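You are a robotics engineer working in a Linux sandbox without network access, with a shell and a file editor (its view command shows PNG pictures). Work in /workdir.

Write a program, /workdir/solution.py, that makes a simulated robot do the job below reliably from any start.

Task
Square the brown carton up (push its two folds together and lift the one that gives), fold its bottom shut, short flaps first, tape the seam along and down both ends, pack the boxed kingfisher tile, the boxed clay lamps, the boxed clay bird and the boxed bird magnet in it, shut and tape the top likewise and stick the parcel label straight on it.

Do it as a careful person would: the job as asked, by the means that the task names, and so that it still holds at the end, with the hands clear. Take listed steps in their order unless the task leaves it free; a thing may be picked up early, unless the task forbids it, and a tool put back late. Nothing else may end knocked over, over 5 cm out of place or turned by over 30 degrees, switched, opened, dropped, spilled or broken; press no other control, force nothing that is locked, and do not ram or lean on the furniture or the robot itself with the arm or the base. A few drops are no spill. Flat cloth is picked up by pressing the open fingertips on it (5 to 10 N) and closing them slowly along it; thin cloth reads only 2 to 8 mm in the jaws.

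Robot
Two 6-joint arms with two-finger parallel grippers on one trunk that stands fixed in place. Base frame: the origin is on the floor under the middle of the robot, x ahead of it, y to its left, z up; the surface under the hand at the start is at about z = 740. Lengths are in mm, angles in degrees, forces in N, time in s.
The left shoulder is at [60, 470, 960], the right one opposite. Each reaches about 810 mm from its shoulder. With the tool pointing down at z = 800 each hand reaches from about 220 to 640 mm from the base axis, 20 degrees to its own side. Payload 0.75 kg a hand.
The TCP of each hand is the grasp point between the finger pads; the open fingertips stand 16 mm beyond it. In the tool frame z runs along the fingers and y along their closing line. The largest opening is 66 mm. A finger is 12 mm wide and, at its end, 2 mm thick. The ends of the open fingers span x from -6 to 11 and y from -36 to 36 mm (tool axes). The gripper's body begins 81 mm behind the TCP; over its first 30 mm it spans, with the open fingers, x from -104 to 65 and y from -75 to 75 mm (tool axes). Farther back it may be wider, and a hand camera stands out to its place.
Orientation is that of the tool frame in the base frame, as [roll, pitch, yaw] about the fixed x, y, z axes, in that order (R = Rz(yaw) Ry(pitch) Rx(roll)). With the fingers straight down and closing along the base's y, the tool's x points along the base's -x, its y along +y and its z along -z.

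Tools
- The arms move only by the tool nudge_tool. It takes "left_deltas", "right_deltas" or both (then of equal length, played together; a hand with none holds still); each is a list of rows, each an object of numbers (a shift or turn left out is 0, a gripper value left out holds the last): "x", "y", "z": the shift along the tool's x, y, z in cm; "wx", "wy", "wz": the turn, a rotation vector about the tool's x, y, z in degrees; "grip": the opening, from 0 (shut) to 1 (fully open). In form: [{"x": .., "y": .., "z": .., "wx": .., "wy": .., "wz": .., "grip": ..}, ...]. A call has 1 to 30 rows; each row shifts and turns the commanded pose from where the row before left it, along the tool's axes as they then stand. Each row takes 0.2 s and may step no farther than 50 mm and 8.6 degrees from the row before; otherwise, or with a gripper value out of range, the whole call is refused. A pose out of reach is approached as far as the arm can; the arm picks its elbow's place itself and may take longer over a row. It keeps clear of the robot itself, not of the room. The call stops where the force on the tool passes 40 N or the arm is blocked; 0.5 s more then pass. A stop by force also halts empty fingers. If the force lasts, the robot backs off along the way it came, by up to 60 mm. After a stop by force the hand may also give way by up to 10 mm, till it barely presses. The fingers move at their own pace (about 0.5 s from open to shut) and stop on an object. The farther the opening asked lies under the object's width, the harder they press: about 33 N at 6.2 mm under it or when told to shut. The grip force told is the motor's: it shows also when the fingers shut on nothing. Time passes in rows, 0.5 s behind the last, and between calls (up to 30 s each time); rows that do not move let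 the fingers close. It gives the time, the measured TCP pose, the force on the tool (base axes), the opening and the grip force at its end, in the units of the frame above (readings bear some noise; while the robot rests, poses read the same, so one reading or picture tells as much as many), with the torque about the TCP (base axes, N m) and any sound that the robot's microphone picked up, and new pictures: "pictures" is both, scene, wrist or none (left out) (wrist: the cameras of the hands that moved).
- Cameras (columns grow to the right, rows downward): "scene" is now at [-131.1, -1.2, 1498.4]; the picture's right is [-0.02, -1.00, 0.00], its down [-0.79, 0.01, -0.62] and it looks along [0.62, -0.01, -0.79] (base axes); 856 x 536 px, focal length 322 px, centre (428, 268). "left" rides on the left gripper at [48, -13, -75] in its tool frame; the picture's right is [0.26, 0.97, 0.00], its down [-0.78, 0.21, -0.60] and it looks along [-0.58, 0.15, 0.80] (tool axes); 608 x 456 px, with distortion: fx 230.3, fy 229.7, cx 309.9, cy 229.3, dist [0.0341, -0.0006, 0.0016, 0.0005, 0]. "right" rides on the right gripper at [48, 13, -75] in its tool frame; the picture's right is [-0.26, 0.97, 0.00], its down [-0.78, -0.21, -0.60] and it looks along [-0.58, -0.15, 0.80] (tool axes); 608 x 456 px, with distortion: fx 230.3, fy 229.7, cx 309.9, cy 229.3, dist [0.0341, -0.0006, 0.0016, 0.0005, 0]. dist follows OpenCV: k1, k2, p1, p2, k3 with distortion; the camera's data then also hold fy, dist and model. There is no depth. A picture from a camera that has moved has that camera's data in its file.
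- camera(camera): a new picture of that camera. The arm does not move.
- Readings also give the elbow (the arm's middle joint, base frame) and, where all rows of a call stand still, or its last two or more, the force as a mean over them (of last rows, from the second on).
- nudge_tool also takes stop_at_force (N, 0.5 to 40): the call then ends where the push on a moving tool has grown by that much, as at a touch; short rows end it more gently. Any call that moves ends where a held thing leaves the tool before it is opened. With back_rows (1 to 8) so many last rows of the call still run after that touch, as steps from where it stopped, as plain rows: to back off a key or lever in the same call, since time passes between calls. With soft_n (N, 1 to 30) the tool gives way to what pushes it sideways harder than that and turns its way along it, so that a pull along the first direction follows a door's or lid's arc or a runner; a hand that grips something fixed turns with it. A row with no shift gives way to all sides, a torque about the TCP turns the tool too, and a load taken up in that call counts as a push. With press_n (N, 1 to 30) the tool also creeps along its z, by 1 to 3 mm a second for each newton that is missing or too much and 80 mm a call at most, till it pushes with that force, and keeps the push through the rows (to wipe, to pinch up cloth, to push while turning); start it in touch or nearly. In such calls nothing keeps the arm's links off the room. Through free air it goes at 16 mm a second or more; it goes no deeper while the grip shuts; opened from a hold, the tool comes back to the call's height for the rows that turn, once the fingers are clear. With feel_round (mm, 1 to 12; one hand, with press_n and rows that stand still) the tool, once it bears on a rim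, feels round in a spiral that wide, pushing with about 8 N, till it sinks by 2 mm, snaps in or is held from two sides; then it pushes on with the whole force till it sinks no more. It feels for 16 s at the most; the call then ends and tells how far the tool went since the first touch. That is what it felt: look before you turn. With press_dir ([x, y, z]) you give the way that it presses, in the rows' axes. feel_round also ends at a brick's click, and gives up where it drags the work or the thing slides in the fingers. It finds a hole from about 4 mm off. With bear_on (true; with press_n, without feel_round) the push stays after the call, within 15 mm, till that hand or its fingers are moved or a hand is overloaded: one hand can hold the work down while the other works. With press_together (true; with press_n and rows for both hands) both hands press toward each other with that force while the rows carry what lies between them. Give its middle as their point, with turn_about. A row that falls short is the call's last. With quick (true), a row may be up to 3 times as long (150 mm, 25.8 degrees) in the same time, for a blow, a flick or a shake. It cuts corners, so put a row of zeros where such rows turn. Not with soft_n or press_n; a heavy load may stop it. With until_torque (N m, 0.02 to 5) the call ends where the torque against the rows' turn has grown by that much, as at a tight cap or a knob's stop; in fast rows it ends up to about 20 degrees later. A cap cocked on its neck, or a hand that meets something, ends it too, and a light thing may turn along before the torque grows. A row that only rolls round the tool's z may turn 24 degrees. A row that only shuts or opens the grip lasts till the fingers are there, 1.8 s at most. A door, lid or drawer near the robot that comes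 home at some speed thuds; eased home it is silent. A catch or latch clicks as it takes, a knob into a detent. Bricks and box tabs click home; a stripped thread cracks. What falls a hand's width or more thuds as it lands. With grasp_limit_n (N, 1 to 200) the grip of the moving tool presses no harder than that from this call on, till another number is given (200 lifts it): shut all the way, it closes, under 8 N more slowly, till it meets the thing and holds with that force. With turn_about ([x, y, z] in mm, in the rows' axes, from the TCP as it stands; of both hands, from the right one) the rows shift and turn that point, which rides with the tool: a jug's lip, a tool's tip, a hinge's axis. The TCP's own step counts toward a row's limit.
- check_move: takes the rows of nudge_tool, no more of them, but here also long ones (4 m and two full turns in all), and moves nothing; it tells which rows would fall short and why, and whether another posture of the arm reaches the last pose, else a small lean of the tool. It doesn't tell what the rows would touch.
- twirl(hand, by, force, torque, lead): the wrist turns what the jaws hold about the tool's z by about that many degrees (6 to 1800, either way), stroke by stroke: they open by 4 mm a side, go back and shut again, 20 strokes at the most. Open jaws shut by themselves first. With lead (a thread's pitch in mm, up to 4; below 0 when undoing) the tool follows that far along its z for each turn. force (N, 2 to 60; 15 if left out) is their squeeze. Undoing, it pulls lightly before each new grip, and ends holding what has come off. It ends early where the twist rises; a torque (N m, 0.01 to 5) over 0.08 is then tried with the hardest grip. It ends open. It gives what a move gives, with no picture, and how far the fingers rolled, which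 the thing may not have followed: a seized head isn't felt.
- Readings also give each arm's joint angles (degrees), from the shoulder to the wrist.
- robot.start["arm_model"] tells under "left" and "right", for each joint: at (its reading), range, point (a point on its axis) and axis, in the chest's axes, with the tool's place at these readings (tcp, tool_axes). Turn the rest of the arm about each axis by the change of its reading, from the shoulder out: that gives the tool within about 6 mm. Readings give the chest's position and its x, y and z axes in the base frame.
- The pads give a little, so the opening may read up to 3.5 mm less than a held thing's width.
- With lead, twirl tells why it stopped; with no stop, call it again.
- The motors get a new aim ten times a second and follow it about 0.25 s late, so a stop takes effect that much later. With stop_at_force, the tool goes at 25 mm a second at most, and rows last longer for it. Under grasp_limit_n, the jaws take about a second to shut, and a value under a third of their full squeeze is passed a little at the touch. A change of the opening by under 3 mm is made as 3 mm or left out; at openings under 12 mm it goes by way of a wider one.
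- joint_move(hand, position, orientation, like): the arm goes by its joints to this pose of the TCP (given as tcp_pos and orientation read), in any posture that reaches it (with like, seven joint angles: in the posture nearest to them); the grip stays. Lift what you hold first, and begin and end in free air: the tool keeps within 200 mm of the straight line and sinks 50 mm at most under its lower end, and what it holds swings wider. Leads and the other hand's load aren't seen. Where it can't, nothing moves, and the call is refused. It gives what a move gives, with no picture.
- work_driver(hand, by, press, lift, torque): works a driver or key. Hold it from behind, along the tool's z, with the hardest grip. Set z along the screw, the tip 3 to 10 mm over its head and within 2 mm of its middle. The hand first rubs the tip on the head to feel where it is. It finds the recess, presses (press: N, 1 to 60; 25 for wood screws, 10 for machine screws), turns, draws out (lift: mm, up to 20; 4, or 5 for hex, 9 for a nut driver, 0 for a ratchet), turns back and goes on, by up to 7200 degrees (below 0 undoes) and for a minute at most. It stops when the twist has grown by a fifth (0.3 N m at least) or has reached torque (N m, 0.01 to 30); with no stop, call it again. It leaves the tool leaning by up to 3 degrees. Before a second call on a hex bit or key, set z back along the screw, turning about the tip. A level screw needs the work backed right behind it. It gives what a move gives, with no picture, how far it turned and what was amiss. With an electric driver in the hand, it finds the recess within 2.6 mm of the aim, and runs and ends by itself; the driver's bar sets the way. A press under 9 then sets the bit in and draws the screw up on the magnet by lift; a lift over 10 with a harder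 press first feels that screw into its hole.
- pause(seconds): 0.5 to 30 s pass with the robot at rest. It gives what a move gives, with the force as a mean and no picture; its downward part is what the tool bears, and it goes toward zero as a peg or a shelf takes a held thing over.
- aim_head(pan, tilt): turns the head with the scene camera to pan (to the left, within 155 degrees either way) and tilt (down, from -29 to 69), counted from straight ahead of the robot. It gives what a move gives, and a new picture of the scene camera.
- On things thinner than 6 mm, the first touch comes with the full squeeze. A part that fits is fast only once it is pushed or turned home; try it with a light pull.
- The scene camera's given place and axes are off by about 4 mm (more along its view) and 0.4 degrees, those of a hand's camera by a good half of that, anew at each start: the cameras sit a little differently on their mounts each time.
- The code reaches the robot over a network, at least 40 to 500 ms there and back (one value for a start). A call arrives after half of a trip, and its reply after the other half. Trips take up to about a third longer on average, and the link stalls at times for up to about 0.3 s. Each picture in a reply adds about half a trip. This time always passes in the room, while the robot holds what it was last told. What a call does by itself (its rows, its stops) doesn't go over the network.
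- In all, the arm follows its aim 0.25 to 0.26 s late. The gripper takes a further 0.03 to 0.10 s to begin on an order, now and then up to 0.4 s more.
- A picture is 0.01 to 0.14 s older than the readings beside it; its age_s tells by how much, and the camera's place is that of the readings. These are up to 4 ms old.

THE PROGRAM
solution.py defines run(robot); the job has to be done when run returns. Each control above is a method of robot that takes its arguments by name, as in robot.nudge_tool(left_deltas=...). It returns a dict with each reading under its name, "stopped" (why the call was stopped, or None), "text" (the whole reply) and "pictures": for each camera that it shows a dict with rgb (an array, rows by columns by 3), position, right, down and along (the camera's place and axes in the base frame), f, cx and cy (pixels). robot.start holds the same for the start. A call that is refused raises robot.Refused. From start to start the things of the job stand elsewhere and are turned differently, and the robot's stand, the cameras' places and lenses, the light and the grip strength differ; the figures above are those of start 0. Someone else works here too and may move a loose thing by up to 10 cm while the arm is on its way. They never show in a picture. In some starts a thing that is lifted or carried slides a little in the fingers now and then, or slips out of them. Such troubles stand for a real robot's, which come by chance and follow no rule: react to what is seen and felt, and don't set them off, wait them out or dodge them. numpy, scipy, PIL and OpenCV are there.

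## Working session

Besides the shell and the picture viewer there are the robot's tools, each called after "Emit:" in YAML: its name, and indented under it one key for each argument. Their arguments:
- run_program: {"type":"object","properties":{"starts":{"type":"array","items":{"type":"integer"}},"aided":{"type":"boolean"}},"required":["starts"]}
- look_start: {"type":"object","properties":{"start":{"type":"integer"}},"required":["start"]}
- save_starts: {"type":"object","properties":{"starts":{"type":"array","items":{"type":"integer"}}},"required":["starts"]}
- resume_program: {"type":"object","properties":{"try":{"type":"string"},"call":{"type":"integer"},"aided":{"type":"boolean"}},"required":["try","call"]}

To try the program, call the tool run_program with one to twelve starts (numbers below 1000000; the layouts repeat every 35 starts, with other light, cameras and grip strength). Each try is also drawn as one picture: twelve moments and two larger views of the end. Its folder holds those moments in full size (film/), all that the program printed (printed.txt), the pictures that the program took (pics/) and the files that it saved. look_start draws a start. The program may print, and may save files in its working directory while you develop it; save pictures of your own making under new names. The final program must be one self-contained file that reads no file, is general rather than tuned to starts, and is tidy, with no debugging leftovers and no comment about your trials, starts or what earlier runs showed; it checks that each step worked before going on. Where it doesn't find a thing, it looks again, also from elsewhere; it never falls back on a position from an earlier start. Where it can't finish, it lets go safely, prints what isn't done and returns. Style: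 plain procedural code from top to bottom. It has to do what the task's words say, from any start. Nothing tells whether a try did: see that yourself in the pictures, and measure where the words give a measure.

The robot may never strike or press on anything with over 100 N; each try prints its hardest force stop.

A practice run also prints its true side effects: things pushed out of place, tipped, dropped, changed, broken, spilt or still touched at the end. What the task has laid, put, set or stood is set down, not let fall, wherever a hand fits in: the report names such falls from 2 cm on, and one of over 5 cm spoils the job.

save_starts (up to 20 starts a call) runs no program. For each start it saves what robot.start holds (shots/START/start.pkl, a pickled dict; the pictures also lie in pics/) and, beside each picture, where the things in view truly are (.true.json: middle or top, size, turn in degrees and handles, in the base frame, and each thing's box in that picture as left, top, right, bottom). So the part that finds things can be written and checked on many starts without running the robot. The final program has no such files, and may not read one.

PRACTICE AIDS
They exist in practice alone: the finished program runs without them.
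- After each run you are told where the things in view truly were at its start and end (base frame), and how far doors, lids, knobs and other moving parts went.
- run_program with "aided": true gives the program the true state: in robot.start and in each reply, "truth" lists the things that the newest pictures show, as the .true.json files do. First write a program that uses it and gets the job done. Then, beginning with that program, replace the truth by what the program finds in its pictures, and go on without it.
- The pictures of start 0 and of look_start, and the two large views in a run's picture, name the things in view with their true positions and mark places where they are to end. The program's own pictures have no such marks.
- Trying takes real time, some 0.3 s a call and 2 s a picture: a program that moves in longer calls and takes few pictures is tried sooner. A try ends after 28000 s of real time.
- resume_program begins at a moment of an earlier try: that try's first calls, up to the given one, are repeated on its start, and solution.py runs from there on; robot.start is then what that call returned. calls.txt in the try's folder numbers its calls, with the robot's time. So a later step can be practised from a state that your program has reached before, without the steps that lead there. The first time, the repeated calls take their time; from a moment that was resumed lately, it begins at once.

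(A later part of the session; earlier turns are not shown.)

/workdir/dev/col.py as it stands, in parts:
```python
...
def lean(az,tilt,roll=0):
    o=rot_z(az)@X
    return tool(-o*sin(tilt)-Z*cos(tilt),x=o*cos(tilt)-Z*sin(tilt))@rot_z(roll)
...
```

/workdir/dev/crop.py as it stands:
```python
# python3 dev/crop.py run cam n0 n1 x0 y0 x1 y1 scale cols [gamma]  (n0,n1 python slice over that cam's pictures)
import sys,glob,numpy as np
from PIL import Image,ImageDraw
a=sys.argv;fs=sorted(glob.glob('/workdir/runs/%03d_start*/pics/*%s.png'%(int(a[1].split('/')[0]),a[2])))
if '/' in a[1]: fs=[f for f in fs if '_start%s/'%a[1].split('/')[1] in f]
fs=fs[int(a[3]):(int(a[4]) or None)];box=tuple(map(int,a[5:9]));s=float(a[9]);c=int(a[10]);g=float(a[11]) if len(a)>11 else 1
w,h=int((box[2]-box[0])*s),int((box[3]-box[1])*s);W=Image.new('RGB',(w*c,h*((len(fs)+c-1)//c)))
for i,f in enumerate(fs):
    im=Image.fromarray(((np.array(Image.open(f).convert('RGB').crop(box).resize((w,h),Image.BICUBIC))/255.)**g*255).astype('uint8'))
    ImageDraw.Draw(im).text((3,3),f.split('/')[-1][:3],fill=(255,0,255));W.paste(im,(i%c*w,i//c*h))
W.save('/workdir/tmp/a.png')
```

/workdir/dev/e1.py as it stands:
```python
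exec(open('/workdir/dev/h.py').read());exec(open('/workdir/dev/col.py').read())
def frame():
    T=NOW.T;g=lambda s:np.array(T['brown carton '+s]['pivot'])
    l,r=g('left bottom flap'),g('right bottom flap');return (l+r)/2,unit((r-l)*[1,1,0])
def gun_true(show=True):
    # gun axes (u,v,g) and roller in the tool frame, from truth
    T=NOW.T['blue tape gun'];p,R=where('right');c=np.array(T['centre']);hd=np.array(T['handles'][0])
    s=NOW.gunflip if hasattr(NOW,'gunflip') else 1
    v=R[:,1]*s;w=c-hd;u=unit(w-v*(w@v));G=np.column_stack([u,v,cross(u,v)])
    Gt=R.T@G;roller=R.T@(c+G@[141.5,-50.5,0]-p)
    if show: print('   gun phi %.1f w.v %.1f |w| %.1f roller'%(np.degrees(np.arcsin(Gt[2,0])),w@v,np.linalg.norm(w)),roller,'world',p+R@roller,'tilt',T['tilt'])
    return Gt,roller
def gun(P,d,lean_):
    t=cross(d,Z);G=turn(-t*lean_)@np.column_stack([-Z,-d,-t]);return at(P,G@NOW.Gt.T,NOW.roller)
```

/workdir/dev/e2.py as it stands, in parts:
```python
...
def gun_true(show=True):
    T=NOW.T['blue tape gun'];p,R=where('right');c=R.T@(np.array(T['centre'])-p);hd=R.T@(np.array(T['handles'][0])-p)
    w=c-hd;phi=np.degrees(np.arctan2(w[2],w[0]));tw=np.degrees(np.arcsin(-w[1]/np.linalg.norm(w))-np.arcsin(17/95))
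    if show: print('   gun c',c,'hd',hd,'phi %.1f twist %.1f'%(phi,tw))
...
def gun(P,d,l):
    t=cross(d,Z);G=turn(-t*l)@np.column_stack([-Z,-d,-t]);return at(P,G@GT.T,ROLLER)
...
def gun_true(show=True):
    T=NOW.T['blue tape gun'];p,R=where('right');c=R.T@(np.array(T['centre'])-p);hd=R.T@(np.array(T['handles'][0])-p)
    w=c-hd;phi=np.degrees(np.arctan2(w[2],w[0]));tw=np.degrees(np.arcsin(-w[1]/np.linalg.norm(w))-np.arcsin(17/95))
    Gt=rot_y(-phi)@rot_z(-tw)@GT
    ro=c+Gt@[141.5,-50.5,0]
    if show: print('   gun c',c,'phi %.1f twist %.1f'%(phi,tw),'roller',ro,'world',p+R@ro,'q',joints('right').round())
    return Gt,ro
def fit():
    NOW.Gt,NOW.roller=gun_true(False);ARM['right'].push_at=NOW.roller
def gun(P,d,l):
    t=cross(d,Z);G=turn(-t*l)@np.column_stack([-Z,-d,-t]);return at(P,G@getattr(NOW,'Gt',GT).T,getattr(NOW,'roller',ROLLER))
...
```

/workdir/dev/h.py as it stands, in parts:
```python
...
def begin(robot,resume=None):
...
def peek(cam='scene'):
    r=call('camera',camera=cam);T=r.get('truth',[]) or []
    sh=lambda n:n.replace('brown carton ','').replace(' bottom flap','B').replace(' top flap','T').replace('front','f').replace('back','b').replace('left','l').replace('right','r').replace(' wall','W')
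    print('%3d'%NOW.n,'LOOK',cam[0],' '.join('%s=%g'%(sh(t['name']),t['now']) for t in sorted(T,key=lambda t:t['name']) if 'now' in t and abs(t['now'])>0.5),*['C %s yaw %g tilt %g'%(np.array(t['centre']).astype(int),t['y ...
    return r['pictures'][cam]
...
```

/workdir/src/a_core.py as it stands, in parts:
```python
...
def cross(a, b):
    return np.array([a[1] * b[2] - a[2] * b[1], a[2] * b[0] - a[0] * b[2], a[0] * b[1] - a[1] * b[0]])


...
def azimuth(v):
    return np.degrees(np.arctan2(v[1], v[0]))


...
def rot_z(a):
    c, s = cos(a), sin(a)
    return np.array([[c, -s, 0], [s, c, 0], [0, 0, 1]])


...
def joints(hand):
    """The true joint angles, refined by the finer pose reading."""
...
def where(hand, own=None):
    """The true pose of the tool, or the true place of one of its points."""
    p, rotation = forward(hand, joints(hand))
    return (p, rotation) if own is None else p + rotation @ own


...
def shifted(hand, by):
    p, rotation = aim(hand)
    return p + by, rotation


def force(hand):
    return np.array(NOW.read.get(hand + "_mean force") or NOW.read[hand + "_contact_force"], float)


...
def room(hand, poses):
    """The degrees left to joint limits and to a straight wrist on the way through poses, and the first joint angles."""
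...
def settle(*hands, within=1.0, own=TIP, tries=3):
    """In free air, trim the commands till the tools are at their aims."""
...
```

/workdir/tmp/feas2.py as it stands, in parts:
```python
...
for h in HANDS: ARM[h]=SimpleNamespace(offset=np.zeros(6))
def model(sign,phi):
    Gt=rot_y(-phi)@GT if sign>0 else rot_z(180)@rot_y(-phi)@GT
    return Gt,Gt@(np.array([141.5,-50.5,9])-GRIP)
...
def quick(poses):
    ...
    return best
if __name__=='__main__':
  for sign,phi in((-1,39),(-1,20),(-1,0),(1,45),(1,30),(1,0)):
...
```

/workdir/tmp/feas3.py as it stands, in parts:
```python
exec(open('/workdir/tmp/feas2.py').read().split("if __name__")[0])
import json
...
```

View /workdir/tmp/a.png

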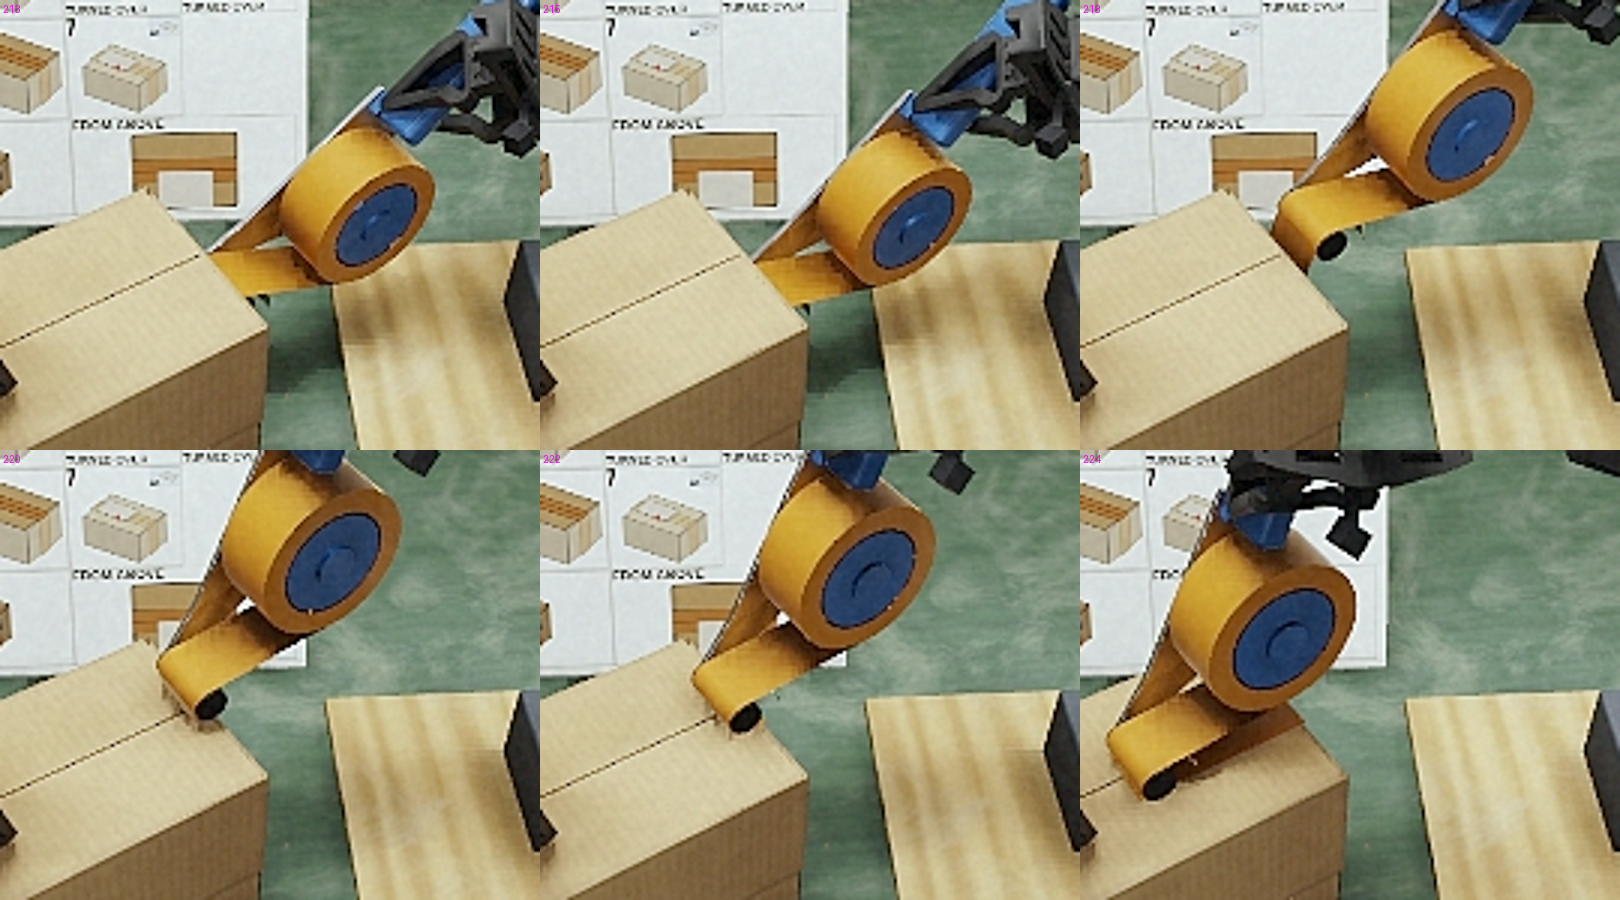

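```bash
cd /workdir
cat > solution.py <<'EOF'
exec(open('/workdir/dev/e2.py').read())
def run(robot):
    begin(robot,('051_start1',182));VERB[0]=False
    C,e=NOW.C,NOW.e;d=-e;T=C+Z*1.75;t=cross(d,Z);F=T-e*106.75
    RL=lean(azimuth(t)+35,40,-90);own=np.array([0,-2,16.]);L=T+t*55+d*0
    go(left=shifted('left',Z*30+d*15),push={'left':0*Z},grip={'left':0});peek()
    ARM['left'].push_at=own
    print(room('left',[aim('left'),at(L+Z*40+t*30+d*50,RL,own),at(L,RL,own)]))
    go(left=[at(L+Z*40+t*30+d*50,RL,own),at(L+Z*12,RL,own)]);VERB[0]=True
    go(left=at(L,RL,own),push={'left':-Z*14},speed=40);peek()
    go(right=gun(F+Z*12+e*12,d,-20),speed=40,push={'right':-Z*7+d*2});peek();gun_true()
    ck('edge')
    go(right=gun(F+Z*14+e*8,d,-20),speed=40,push={'right':d*1})
    go(right=gun(F+Z*14+d*55,d,-15),speed=40);peek();gun_true()
    ck('beyond')
    for a,l in((10,-20),(20,-25),(30,-30),(40,-35)):
        go(right=gun(F+(d*cos(a)-Z*sin(a))*55+(Z*cos(a)+d*sin(a))*13,d,l),speed=40);peek();gun_true()
    ck('cut')
    go(right=shifted('right',d*30+Z*10),speed=40);peek();gun_true()
EOF
```

```text
(no output)
```

Emit:
resume_program:
  try: "runs/051_start1"
  call: 182
  aided: true

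```text
start 1: the program ran to its end; ended at 346 s after 20 calls; force stops 0; side effects: sh gun is still touched; sh carton back bottom is still touched; picture: runs/052_start1/film.png
truly, at the start (base frame, mm): brown carton middle [426.0, 110.0, 742.0], turned -88.0 degrees; boxed kingfisher tile middle [507.0, 516.0, 765.0], turned 157.0 degrees; brown carton inside top [382.0, 109.0, 818.0], turned -88.0 degrees; boxed clay lamps middle [310.0, 370.0, 767.0], turned 96.0 degrees; boxed clay bird middle [347.0, 485.0, 770.0], turned -3.0 degrees; boxed bird magnet middle [396.0, 339.0, 763.0], turned 55.0 degrees; parcel label middle [429.0, -378.0, 827.0], turned -92.0 degrees; brown carton back bottom flap middle [343.0, -43.0, 751.0], turned to 0.0 degrees (shut 90.0, open 0.0); brown carton back wall middle [432.0, -40.0, 751.0], turned to 178.0 degrees (shut 90.0, open 0.0); brown carton front bottom flap middle [338.0, 107.0, 742.0], turned to 0.0 degrees (shut 90.0, open 0.0); brown carton left bottom flap middle [340.0, 137.0, 748.0], turned to 0.0 degrees (shut 90.0, open 0.0); brown carton left wall middle [425.0, 140.0, 748.0], turned to 2.0 degrees (shut 90.0, open 0.0); brown carton back top flap middle [521.0, -36.0, 751.0], turned to 0.0 degrees (shut 90.0, open 0.0); brown carton front top flap middle [515.0, 114.0, 742.0], turned to 0.0 degrees (shut 90.0, open 0.0); brown carton left top flap middle [510.0, 144.0, 748.0], turned to 0.0 degrees (shut 90.0, open 0.0); order ware board middle [430.0, 384.0, 746.0], turned -88.0 degrees
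truly, at the end (base frame, mm): brown carton middle [323.0, 4.0, 866.0], turned -63.0 degrees; boxed kingfisher tile middle [507.0, 516.0, 765.0], turned 157.0 degrees; brown carton inside top [391.0, 39.0, 911.0], turned -63.0 degrees; boxed clay lamps middle [310.0, 370.0, 767.0], turned 96.0 degrees; boxed clay bird middle [347.0, 486.0, 770.0], turned -3.0 degrees; boxed bird magnet middle [396.0, 339.0, 763.0], turned 55.0 degrees; parcel label middle [429.0, -378.0, 827.0], turned -92.0 degrees; brown carton back bottom flap middle [426.0, 55.0, 917.0], turned to 90.3 degrees (shut 90.0, open 0.0); brown carton back wall middle [460.0, 72.0, 866.0], turned to 90.8 degrees (shut 90.0, open 0.0); blue tape gun middle [355.0, 93.0, 1008.0], turned 119.0 degrees; brown carton left bottom flap middle [360.0, 99.0, 913.0], turned to 90.2 degrees (shut 90.0, open 0.0); brown carton front bottom flap middle [357.0, 21.0, 917.0], turned to 90.3 degrees (shut 90.0, open 0.0); brown carton right bottom flap middle [423.0, -23.0, 913.0], turned to 90.2 degrees (shut 90.0, open 0.0); brown carton left wall middle [343.0, 133.0, 866.0], turned to 89.2 degrees (shut 90.0, open 0.0); brown carton right wall middle [440.0, -57.0, 866.0], turned to 89.2 degrees (shut 90.0, open 0.0); brown carton left top flap middle [343.0, 133.0, 782.0], turned to -0.0 degrees (shut 90.0, open 0.0)
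truly, parts that move: brown carton back bottom flap turns from 90 (shut) to 0 (open) degrees: 0 at the start, 0 to 90.3 on the way, 90.3 at the end; brown carton back wall turns from 90 (shut) to 0 (open) degrees: 178 at the start, 90.7 to 178 on the way, 90.8 at the end; brown carton front bottom flap turns from 90 (shut) to 0 (open) degrees: 0 at the start, 0 to 90.3 on the way, 90.3 at the end; brown carton left bottom flap turns from 90 (shut) to 0 (open) degrees: 0 at the start, 0 to 90.2 on the way, 90.2 at the end; brown carton left wall turns from 90 (shut) to 0 (open) degrees: 2 at the start, 2 to 89.3 on the way, 89.2 at the end; brown carton back top flap turns from 90 (shut) to 0 (open) degrees: 0 at the start, 0 to 0 on the way, 0 at the end; brown carton front top flap turns from 90 (shut) to 0 (open) degrees: 0 at the start, 0 to 0 on the way, 0 at the end; brown carton left top flap turns from 90 (shut) to 0 (open) degrees: 0 at the start, 0 to 0 on the way, -0 at the end
 110.6,  15.3,  31.4, -24.6]))
186 l tip [431.6  59.3 920.1] miss [-2.6  1.3  1.3] F [ 3.   1.  18.2] g 0.0
187 LOOK s bB=90.3 bW=90.8 fB=90.3 lB=90 lW=89.2 rB=90 rW=89.2 C [323   4 866] yaw -63 tilt 90
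188 r tip [335.5 118.2 928.1] miss [-6.   1.8 -2.7] F [-2.9 -6.  -1.5] g 22.0
189 LOOK s bB=90.3 bW=90.8 fB=90.3 lB=90 lW=89.2 rB=90 rW=89.2 C [323   4 866] yaw -63 tilt 90
   gun c [ 38.8 -14.4  24.5] phi 49.3 twist -1.3 roller [130.2  39.3 131. ] world [333.8 123.5 930.7] q [59. 23. 64. -8. 49. 42.]
== CK 189 edge t 331.2
190 r tip [337.2 121.5 933.2] miss [-2.5  1.5  0.4] F [-3.6 -6.2 -7.1] g 22.0
191 r tip [306.5 178.6 933.5] miss [-4.   2.9  0.8] F [-3.8 -9.3 -8.3] g 21.8
192 LOOK s bB=90.3 bW=90.8 fB=90.3 lB=90 lW=89.2 rB=90 rW=89.2 C [323   4 866] yaw -63 tilt 90
   gun c [ 38.7 -14.5  24.5] phi 49.6 twist -0.9 roller [129.8  38.3 131.7] world [305.8 183.7 935.2] q [ 68.  40.  31. -16.  68.  46.]
== CK 192 beyond t 335.7
193 r tip [306.6 175.4 897.7] miss [ -3.2  -1.6 -24.3] F [ 6.7 16.2 -0.9] g 22.0
194 LOOK s bB=90.3 bW=90.8 fB=90.3 lB=90.2 lW=89.2 rB=90.2 rW=89.2 C [323   4 866] yaw -63 tilt 90
   gun c [ 38.7 -14.4  24.5] phi 49.7 twist -1.1 roller [129.6  38.7 131.7] world [306.  180.8 899.8] q [ 65.  34.  50. -14.  55.  49.]
195 r tip [306.5 176.3 906.3] miss [-3.5 -0.5 -5.8] F [ 4.2  8.9 -2.8] g 22.0
196 LOOK s bB=90.3 bW=90.8 fB=90.3 lB=90.2 lW=89.2 rB=90.2 rW=89.2 C [323   4 866] yaw -63 tilt 90
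   gun c [ 38.4 -14.9  24.8] phi 50.0 twist -0.4 roller [129.1  36.6 133. ] world [307.8 180.6 907.6] q [63. 28. 62. -9. 44. 49.]
197 r tip [309.3 179.5 914.5] miss [-1.6  4.5 12. ] F [3.  7.  1.4] g 21.8
198 LOOK s bB=90.3 bW=90.8 fB=90.3 lB=90.2 lW=89.2 rB=90.2 rW=89.2 C [323   4 866] yaw -63 tilt 90
   gun c [ 39.1 -15.   24.5] phi 48.6 twist -0.1 roller [132.6  35.7 130.6] world [307.1 181.2 915.2] q [60. 24. 71. -3. 34. 47.]
199 r tip [312.5 181.2 925.3] miss [-0.1  9.4 32. ] F [2.9 5.5 6.4] g 21.8
200 LOOK s bB=90.3 bW=90.8 fB=90.3 lB=90.2 lW=89.2 rB=90.2 rW=89.2 C [323   4 866] yaw -63 tilt 90
   gun c [ 39.1 -14.8  23.2] phi 47.7 twist -0.2 roller [134.2  36.2 127.8] world [307.7 181.3 927.3] q [57. 21. 79.  8. 25. 40.]
== CK 200 cut t 343.7
201 r tip [301.8 204.2 922.9] miss [ 3.2  5.8 19.5] F [-2.1 -6.1  1.5] g 21.8
202 LOOK s bB=90.3 bW=90.8 fB=90.3 lB=90.2 lW=89.2 rB=90.2 rW=89.2 C [323   4 866] yaw -63 tilt 90
   gun c [ 39.1 -14.5  22.7] phi 47.1 twist 0.1 roller [135.6  35.7 126.4] world [295.5 202.9 924.6] q [60. 25. 73.  1. 28. 46.]
```

```bash
cd /workdir && head -8 runs/052_start1/printed.txt | cut -c1-170; python3 dev/crop.py 52 scene -8 0 260 130 460 330 2.2 4 0.8
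```

```text
184 LOOK s bB=90.3 bW=90.8 fB=90.3 lB=90 lW=89.2 rB=90 rW=89.2 C [323   5 866] yaw -63 tilt 90
(np.float64(31.35079752761713), array([ 48.5,   4.7, 110.6,  15.3,  31.4, -24.6]))
186 l tip [431.6  59.3 920.1] miss [-2.6  1.3  1.3] F [ 3.   1.  18.2] g 0.0
187 LOOK s bB=90.3 bW=90.8 fB=90.3 lB=90 lW=89.2 rB=90 rW=89.2 C [323   4 866] yaw -63 tilt 90
188 r tip [335.5 118.2 928.1] miss [-6.   1.8 -2.7] F [-2.9 -6.  -1.5] g 22.0
189 LOOK s bB=90.3 bW=90.8 fB=90.3 lB=90 lW=89.2 rB=90 rW=89.2 C [323   4 866] yaw -63 tilt 90
   gun c [ 38.8 -14.4  24.5] phi 49.3 twist -1.3 roller [130.2  39.3 131. ] world [333.8 123.5 930.7] q [59. 23. 64. -8. 49. 42.]
== CK 189 edge t 331.2
```

View /workdir/tmp/a.png

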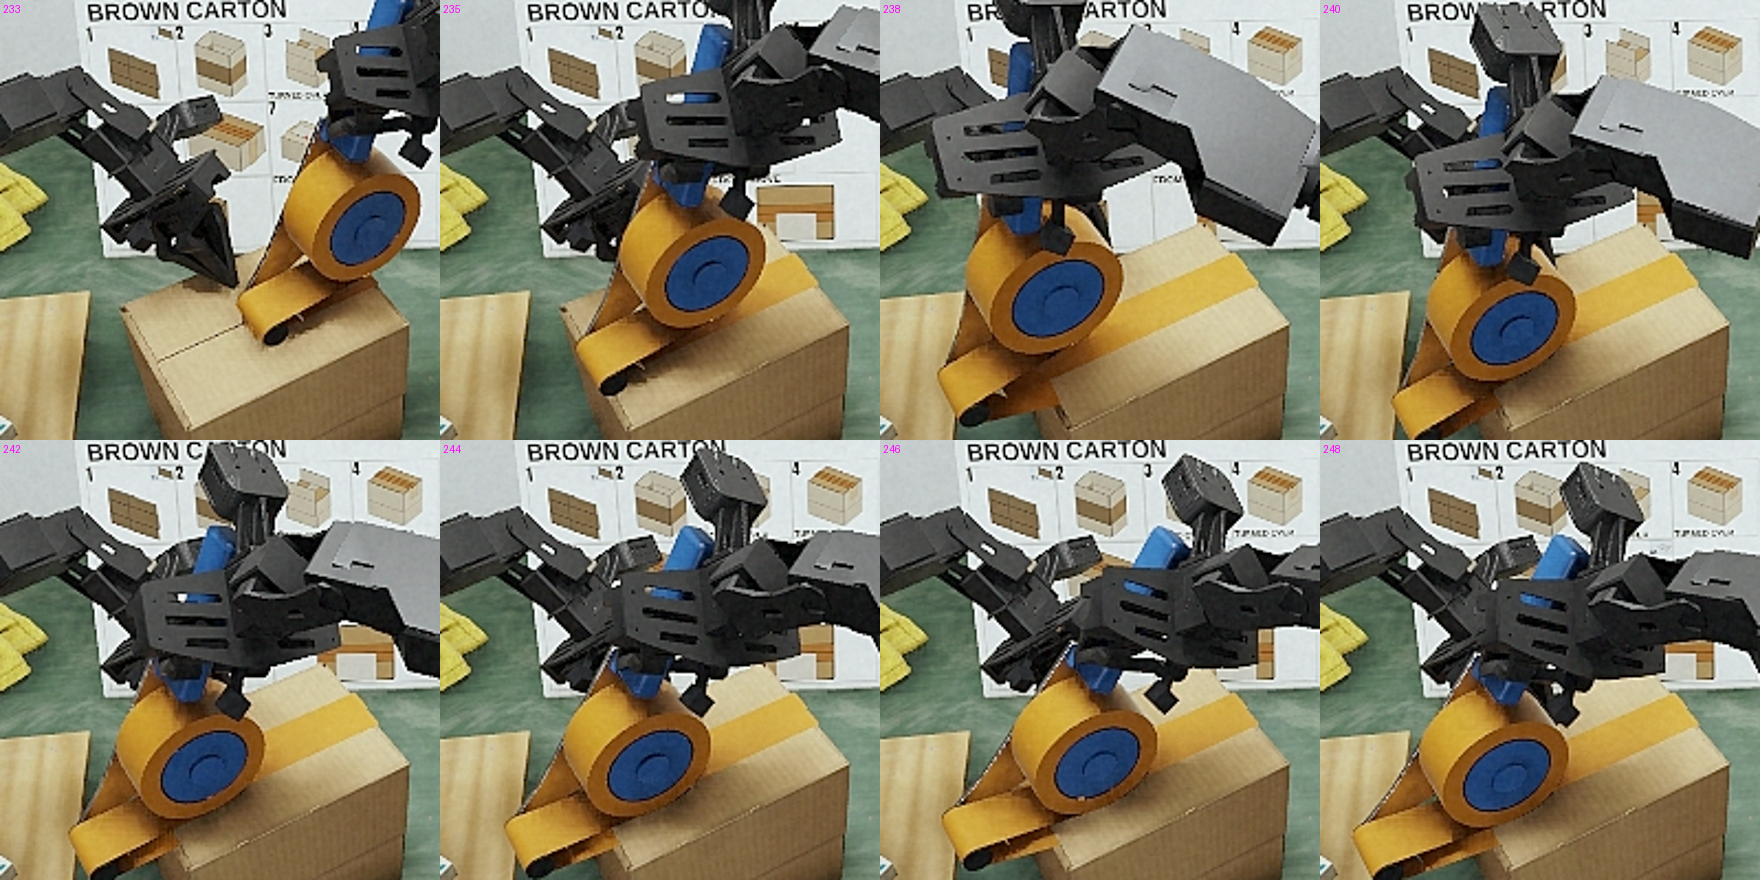

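```bash
cd /workdir && python3 dev/crop.py 52 scene -6 0 270 275 370 350 6 3 0.7
```

```text
(no output)
```

View /workdir/tmp/a.png

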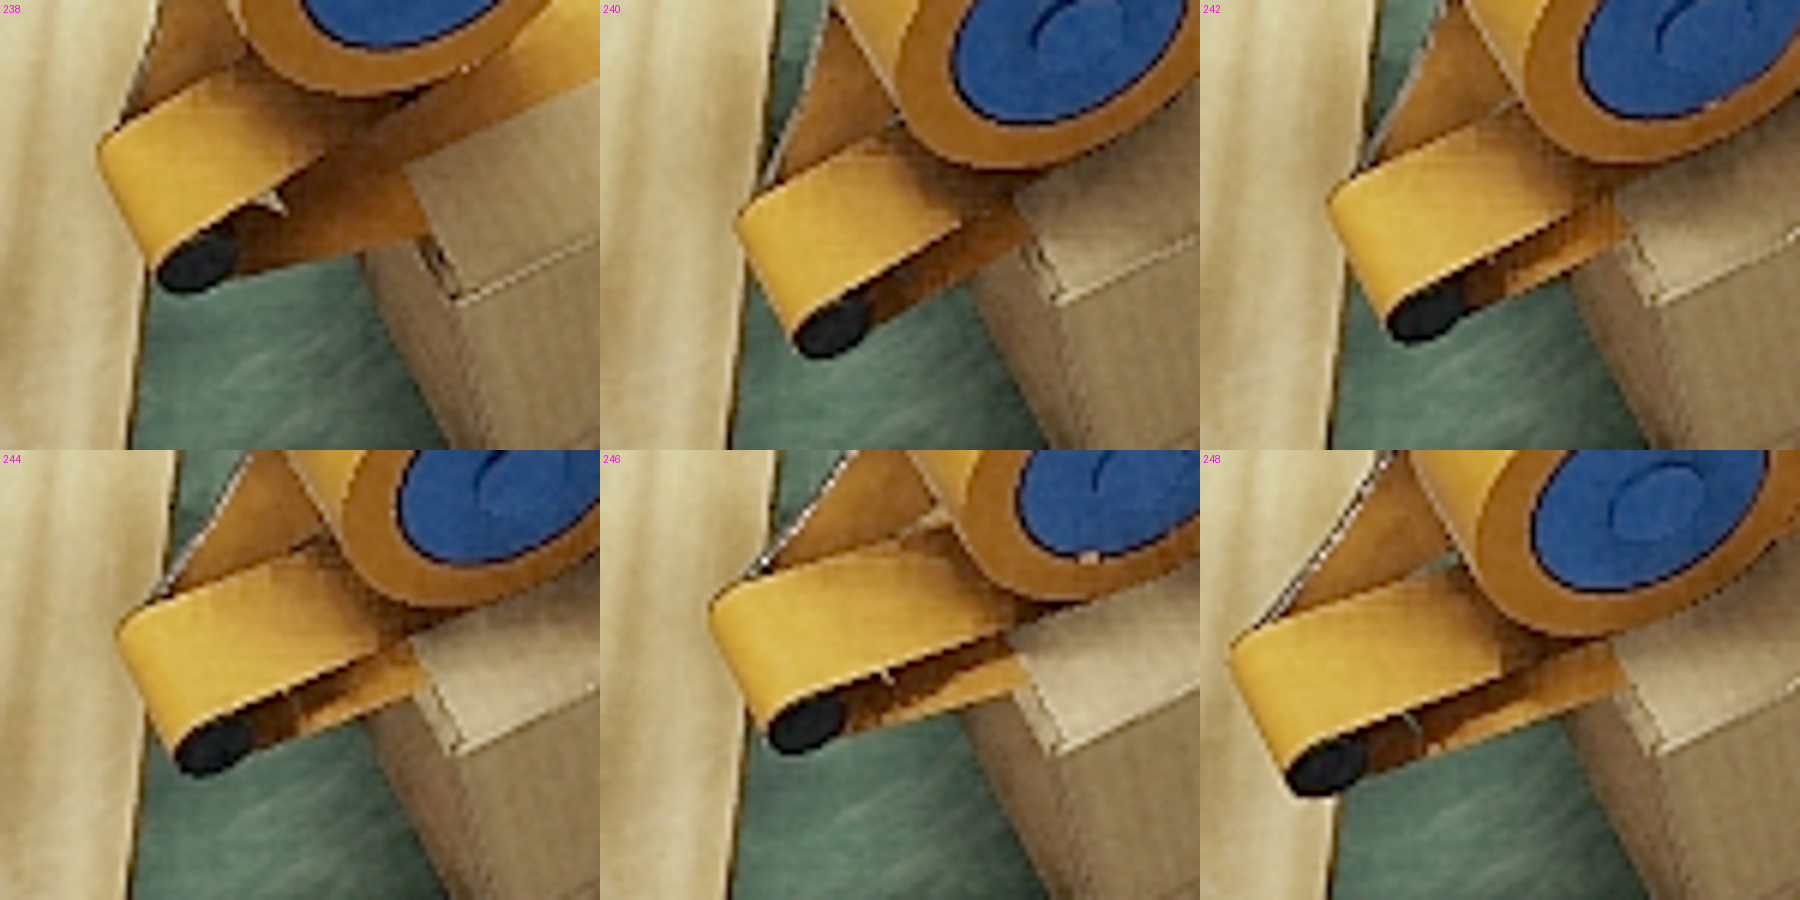

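```bash
cd /workdir
cat > tmp/feas4.py <<'EOF'
exec(open('/workdir/tmp/feas2.py').read().split("if __name__")[0].replace('def model','def model_'))
NOW.Gt,NOW.roller=model(49)
def route(C,az,l1,l2,l3):
    d=rot_z(az)@X;e=-d
    return [gun(C+e*145-Z*45,d,l1),gun(C+e*119-Z*45,d,l1),gun(C+e*127+Z*17,d,(l1+l2)/2),gun(C+e*100+Z*12,d,l2),gun(C+Z*12,d,l2),gun(C-e*105+Z*12,d,l2),gun(C-e*150-Z*0,d,(l2+l3)/2-4),gun(C-e*155-Z*35,d,l3),gun(C-e*180-Z*25,d,l3-10)]
for l3 in(0,-8):
  print(l3,list(range(105,150,5)))
  for top in(919,848):
      for xy in((391,39),(377,61),(330,61),(350,-50),(377,-154),(330,-154)):
        C=np.r_[xy,top];row=[quick(route(C,az,-52,-20,l3)) for az in range(105,150,5)]
        print(top,xy,' '.join('%3d'%r if r>0 else '  .' for r in row))
EOF
python3 tmp/feas4.py
```

```text
0 [105, 110, 115, 120, 125, 130, 135, 140, 145]
919 (391, 39)   .   .   .   .   .   3  19   4   .
919 (377, 61)   .   .   .   .   .   .   .  10   .
919 (330, 61)   .   .   .   .   .   .  13  24  14
919 (350, -50)  24  32  38  39  40  39  33  25  16
919 (377, -154)  38  38  38  39  39  33  26  18   3
919 (330, -154)  39  38  38  38  38  39  36  30  23
848 (391, 39)   .   .   .   .  18  23  15   3   .
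848 (377, 61)   .   .   .   .   .  16  17   6   .
848 (330, 61)   .   .   .   .  11  24  26  19   9
848 (350, -50)  23  24  25  26  27  28  26  19  11
848 (377, -154)  24  24  24  25  26  26  20  13   2
848 (330, -154)  24  24  24  24  25  25  25  23  17
-8 [105, 110, 115, 120, 125, 130, 135, 140, 145]
919 (391, 39)   .   .   .   9  20  27  21   4   .
919 (377, 61)   .   .   .   .   2  16  23  10   .
919 (330, 61)   .   .   .   4  17  26  32  25  14
919 (350, -50)  35  38  38  39  39  37  33  25  16
919 (377, -154)  38  38  36  34  33  33  26  18   3
919 (330, -154)  39  38  37  35  33  32  32  30  23
848 (391, 39)   .  12  22  27  30  23  15   3   .
848 (377, 61)   .   .   7  19  26  25  17   6   .
848 (330, 61)   .   7  19  26  29  32  26  19   9
848 (350, -50)  23  24  25  26  27  25  23  19  11
848 (377, -154)  24  24  23  21  20  20  20  13   2
848 (330, -154)  24  24  24  22  20  18  19  20  17
```

```bash
cd /workdir && cat > solution.py <<'EOF'
exec(open('/workdir/dev/e2.py').read())
def run(robot):
    begin(robot,('052_start1',189));VERB[0]=False
    peek();fit();C,e=frame();C=C+4*Z;NOW.C,NOW.e=C,e;d=-e;T=C+Z*1.75;t=cross(d,Z);F=T-e*106.75
    def show():
        peek();Gt,ro=gun_true(False);p,R=where('right');r=p+R@ro-F;u=R@Gt[:,0];l=np.degrees(np.arcsin(-u@d))
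        s,h=r@d,r[2];L=np.sqrt(max(s*s+h*h-144,1));a=np.degrees(np.arctan2(-h,s)+np.arctan2(12,L))
        print('    s %.1f h %.1f lat %.1f lean %.1f L %.1f a %.1f theta %.1f'%(s,h,r@t,l,L,a,a-l),'F',force('right'),joints('right').round())
    P=lambda L,a:F+(d*cos(a)-Z*sin(a))*L+(Z*cos(a)+d*sin(a))*12
    go(right=gun(F+Z*14+e*8,d,-20),speed=40,push={'right':d*1})
    go(right=gun(P(42,0),d,-20),speed=40);show()
    for a in(20,30,37,44,51,58):
        go(right=gun(P(45,a),d,-15),speed=30);settle('right',own=NOW.roller,within=2.5,tries=2);show()
    ck('cut')
    go(right=gun(P(75,35),d,-18),speed=40);show()
    go(right=gun(P(90,0),d,-30),speed=40);show()
EOF
```

```text
(no output)
```

Emit:
resume_program:
  try: "runs/052_start1"
  call: 189
  aided: true

```text
start 1: the program ran to its end; ended at 357 s after 27 calls; force stops 0; side effects: sh gun is still touched; sh carton back bottom is still touched; picture: runs/053_start1/film.png
truly, at the start (base frame, mm): brown carton middle [426.0, 110.0, 742.0], turned -88.0 degrees; boxed kingfisher tile middle [507.0, 516.0, 765.0], turned 157.0 degrees; brown carton inside top [382.0, 109.0, 818.0], turned -88.0 degrees; boxed clay lamps middle [310.0, 370.0, 767.0], turned 96.0 degrees; boxed clay bird middle [347.0, 485.0, 770.0], turned -3.0 degrees; boxed bird magnet middle [396.0, 339.0, 763.0], turned 55.0 degrees; parcel label middle [429.0, -378.0, 827.0], turned -92.0 degrees; brown carton back bottom flap middle [343.0, -43.0, 751.0], turned to 0.0 degrees (shut 90.0, open 0.0); brown carton back wall middle [432.0, -40.0, 751.0], turned to 178.0 degrees (shut 90.0, open 0.0); brown carton front bottom flap middle [338.0, 107.0, 742.0], turned to 0.0 degrees (shut 90.0, open 0.0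); brown carton left bottom flap middle [340.0, 137.0, 748.0], turned to 0.0 degrees (shut 90.0, open 0.0); brown carton left wall middle [425.0, 140.0, 748.0], turned to 2.0 degrees (shut 90.0, open 0.0); brown carton back top flap middle [521.0, -36.0, 751.0], turned to 0.0 degrees (shut 90.0, open 0.0); brown carton front top flap middle [515.0, 114.0, 742.0], turned to 0.0 degrees (shut 90.0, open 0.0); brown carton left top flap middle [510.0, 144.0, 748.0], turned to 0.0 degrees (shut 90.0, open 0.0); order ware board middle [430.0, 384.0, 746.0], turned -88.0 degrees
truly, at the end (base frame, mm): brown carton middle [322.0, 4.0, 866.0], turned -63.0 degrees; boxed kingfisher tile middle [507.0, 516.0, 765.0], turned 157.0 degrees; brown carton inside top [391.0, 39.0, 911.0], turned -63.0 degrees; boxed clay lamps middle [310.0, 370.0, 767.0], turned 96.0 degrees; boxed clay bird middle [347.0, 486.0, 770.0], turned -3.0 degrees; boxed bird magnet middle [396.0, 339.0, 763.0], turned 55.0 degrees; parcel label middle [429.0, -378.0, 827.0], turned -92.0 degrees; brown carton back bottom flap middle [426.0, 55.0, 917.0], turned to 90.3 degrees (shut 90.0, open 0.0); brown carton back wall middle [460.0, 72.0, 866.0], turned to 90.8 degrees (shut 90.0, open 0.0); blue tape gun middle [358.0, 108.0, 1013.0], turned 120.0 degrees; brown carton left bottom flap middle [360.0, 99.0, 913.0], turned to 90.0 degrees (shut 90.0, open 0.0); brown carton front bottom flap middle [356.0, 21.0, 917.0], turned to 90.3 degrees (shut 90.0, open 0.0); brown carton right bottom flap middle [423.0, -23.0, 913.0], turned to 90.0 degrees (shut 90.0, open 0.0); brown carton left wall middle [343.0, 133.0, 866.0], turned to 89.2 degrees (shut 90.0, open 0.0); brown carton right wall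 middle [440.0, -57.0, 866.0], turned to 89.2 degrees (shut 90.0, open 0.0); brown carton left top flap middle [343.0, 133.0, 782.0], turned to -0.0 degrees (shut 90.0, open 0.0)
truly, parts that move: brown carton back bottom flap turns from 90 (shut) to 0 (open) degrees: 0 at the start, 0 to 90.3 on the way, 90.3 at the end; brown carton back wall turns from 90 (shut) to 0 (open) degrees: 178 at the start, 90.8 to 178 on the way, 90.8 at the end; brown carton front bottom flap turns from 90 (shut) to 0 (open) degrees: 0 at the start, 0 to 90.3 on the way, 90.3 at the end; brown carton left bottom flap turns from 90 (shut) to 0 (open) degrees: 0 at the start, 0 to 90 on the way, 90 at the end; brown carton left wall turns from 90 (shut) to 0 (open) degrees: 2 at the start, 2 to 89.2 on the way, 89.2 at the end; brown carton back top flap turns from 90 (shut) to 0 (open) degrees: 0 at the start, 0 to 0 on the way, 0 at the end; brown carton front top flap turns from 90 (shut) to 0 (open) degrees: 0 at the start, 0 to 0 on the way, 0 at the end; brown carton left top flap turns from 90 (shut) to 0 (open) degrees: 0 at the start, 0 to 0 on the way, -0 at the end
190 LOOK s bB=90.3 bW=90.8 fB=90.3 lB=90 lW=89.2 rB=90 rW=89.2 C [323   4 866] yaw -63 tilt 90
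193 LOOK s bB=90.3 bW=90.8 fB=90.3 lB=90 lW=89.2 rB=90 rW=89.2 C [323   4 866] yaw -63 tilt 90
    s 42.8 h 10.3 lat -2.5 lean -19.2 L 42.3 a 2.3 theta 21.5 F [-3.  -8.2 -8.2] [ 64.  34.  44. -13.  60.  46.]
195 LOOK s bB=90.3 bW=90.8 fB=90.3 lB=90 lW=89.2 rB=90 rW=89.2 C [323   4 866] yaw -63 tilt 90
    s 46.8 h -4.3 lat -3.4 lean -14.3 L 45.4 a 20.1 theta 34.4 F [-3.2 -9.4 -7.3] [ 67.  41.  32. -18.  68.  46.]
199 LOOK s bB=90.3 bW=90.8 fB=90.3 lB=90 lW=89.2 rB=90 rW=89.2 C [323   4 866] yaw -63 tilt 90
    s 42.8 h -15.5 lat -0.8 lean -13.5 L 43.9 a 35.2 theta 48.7 F [ 4.2 11.2  0.7] [ 67.  40.  36. -18.  65.  46.]
201 LOOK s bB=90.3 bW=90.8 fB=90.3 lB=90 lW=89.2 rB=90 rW=89.2 C [323   4 866] yaw -63 tilt 90
    s 40.7 h -22.1 lat -1.2 lean -13.8 L 44.7 a 43.5 theta 57.3 F [ 4.7 11.7 -0.5] [ 66.  39.  39. -18.  63.  47.]
204 LOOK s bB=90.3 bW=90.8 fB=90.3 lB=90 lW=89.2 rB=90 rW=89.2 C [323   4 866] yaw -63 tilt 90
    s 36.5 h -22.5 lat 0.6 lean -13.5 L 41.2 a 47.9 theta 61.4 F [-5.3 -9.  -7.9] [ 66.  38.  41. -18.  62.  47.]
208 LOOK s bB=90.3 bW=90.8 fB=90.3 lB=90 lW=89.2 rB=90 rW=89.2 C [322   4 866] yaw -63 tilt 90
    s 41.7 h -20.9 lat -0.7 lean -16.0 L 45.1 a 41.5 theta 57.5 F [-2.4  0.4  4.8] [ 66.  37.  44. -18.  59.  48.]
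212 LOOK s bB=90.3 bW=90.8 fB=90.3 lB=90 lW=89.2 rB=90 rW=89.2 C [322   4 866] yaw -63 tilt 90
    s 41.4 h -17.7 lat 1.0 lean -19.2 L 43.4 a 38.6 theta 57.8 F [-1.8 -2.9 12.4] [ 65.  36.  46. -19.  59.  48.]
== CK 212 cut t 352.8
214 LOOK s bB=90.3 bW=90.8 fB=90.3 lB=90 lW=89.2 rB=90 rW=89.2 C [322   4 866] yaw -63 tilt 90
    s 69.5 h -20.9 lat -2.0 lean -20.3 L 71.6 a 26.3 theta 46.6 F [-2.6 -5.9  6.8] [ 67.  39.  42. -18.  58.  50.]
216 LOOK s bB=90.3 bW=90.8 fB=90.3 lB=90 lW=89.2 rB=90 rW=89.2 C [322   4 866] yaw -63 tilt 90
    s 79.1 h -9.3 lat -1.8 lean -26.7 L 78.8 a 15.4 theta 42.1 F [ 4.3 10.2 -2.4] [63. 34. 52. -7. 48. 48.]
```

```bash
cd /workdir && grep -v LOOK runs/053_start1/printed.txt | cut -c1-170; python3 dev/crop.py 53 scene -9 0 270 275 370 350 5 3 0.7
```

```text
    s 42.8 h 10.3 lat -2.5 lean -19.2 L 42.3 a 2.3 theta 21.5 F [-3.  -8.2 -8.2] [ 64.  34.  44. -13.  60.  46.]
    s 46.8 h -4.3 lat -3.4 lean -14.3 L 45.4 a 20.1 theta 34.4 F [-3.2 -9.4 -7.3] [ 67.  41.  32. -18.  68.  46.]
    s 42.8 h -15.5 lat -0.8 lean -13.5 L 43.9 a 35.2 theta 48.7 F [ 4.2 11.2  0.7] [ 67.  40.  36. -18.  65.  46.]
    s 40.7 h -22.1 lat -1.2 lean -13.8 L 44.7 a 43.5 theta 57.3 F [ 4.7 11.7 -0.5] [ 66.  39.  39. -18.  63.  47.]
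    s 36.5 h -22.5 lat 0.6 lean -13.5 L 41.2 a 47.9 theta 61.4 F [-5.3 -9.  -7.9] [ 66.  38.  41. -18.  62.  47.]
    s 41.7 h -20.9 lat -0.7 lean -16.0 L 45.1 a 41.5 theta 57.5 F [-2.4  0.4  4.8] [ 66.  37.  44. -18.  59.  48.]
    s 41.4 h -17.7 lat 1.0 lean -19.2 L 43.4 a 38.6 theta 57.8 F [-1.8 -2.9 12.4] [ 65.  36.  46. -19.  59.  48.]
== CK 212 cut t 352.8
    s 69.5 h -20.9 lat -2.0 lean -20.3 L 71.6 a 26.3 theta 46.6 F [-2.6 -5.9  6.8] [ 67.  39.  42. -18.  58.  50.]
    s 79.1 h -9.3 lat -1.8 lean -26.7 L 78.8 a 15.4 theta 42.1 F [ 4.3 10.2 -2.4] [63. 34. 52. -7. 48. 48.]
```

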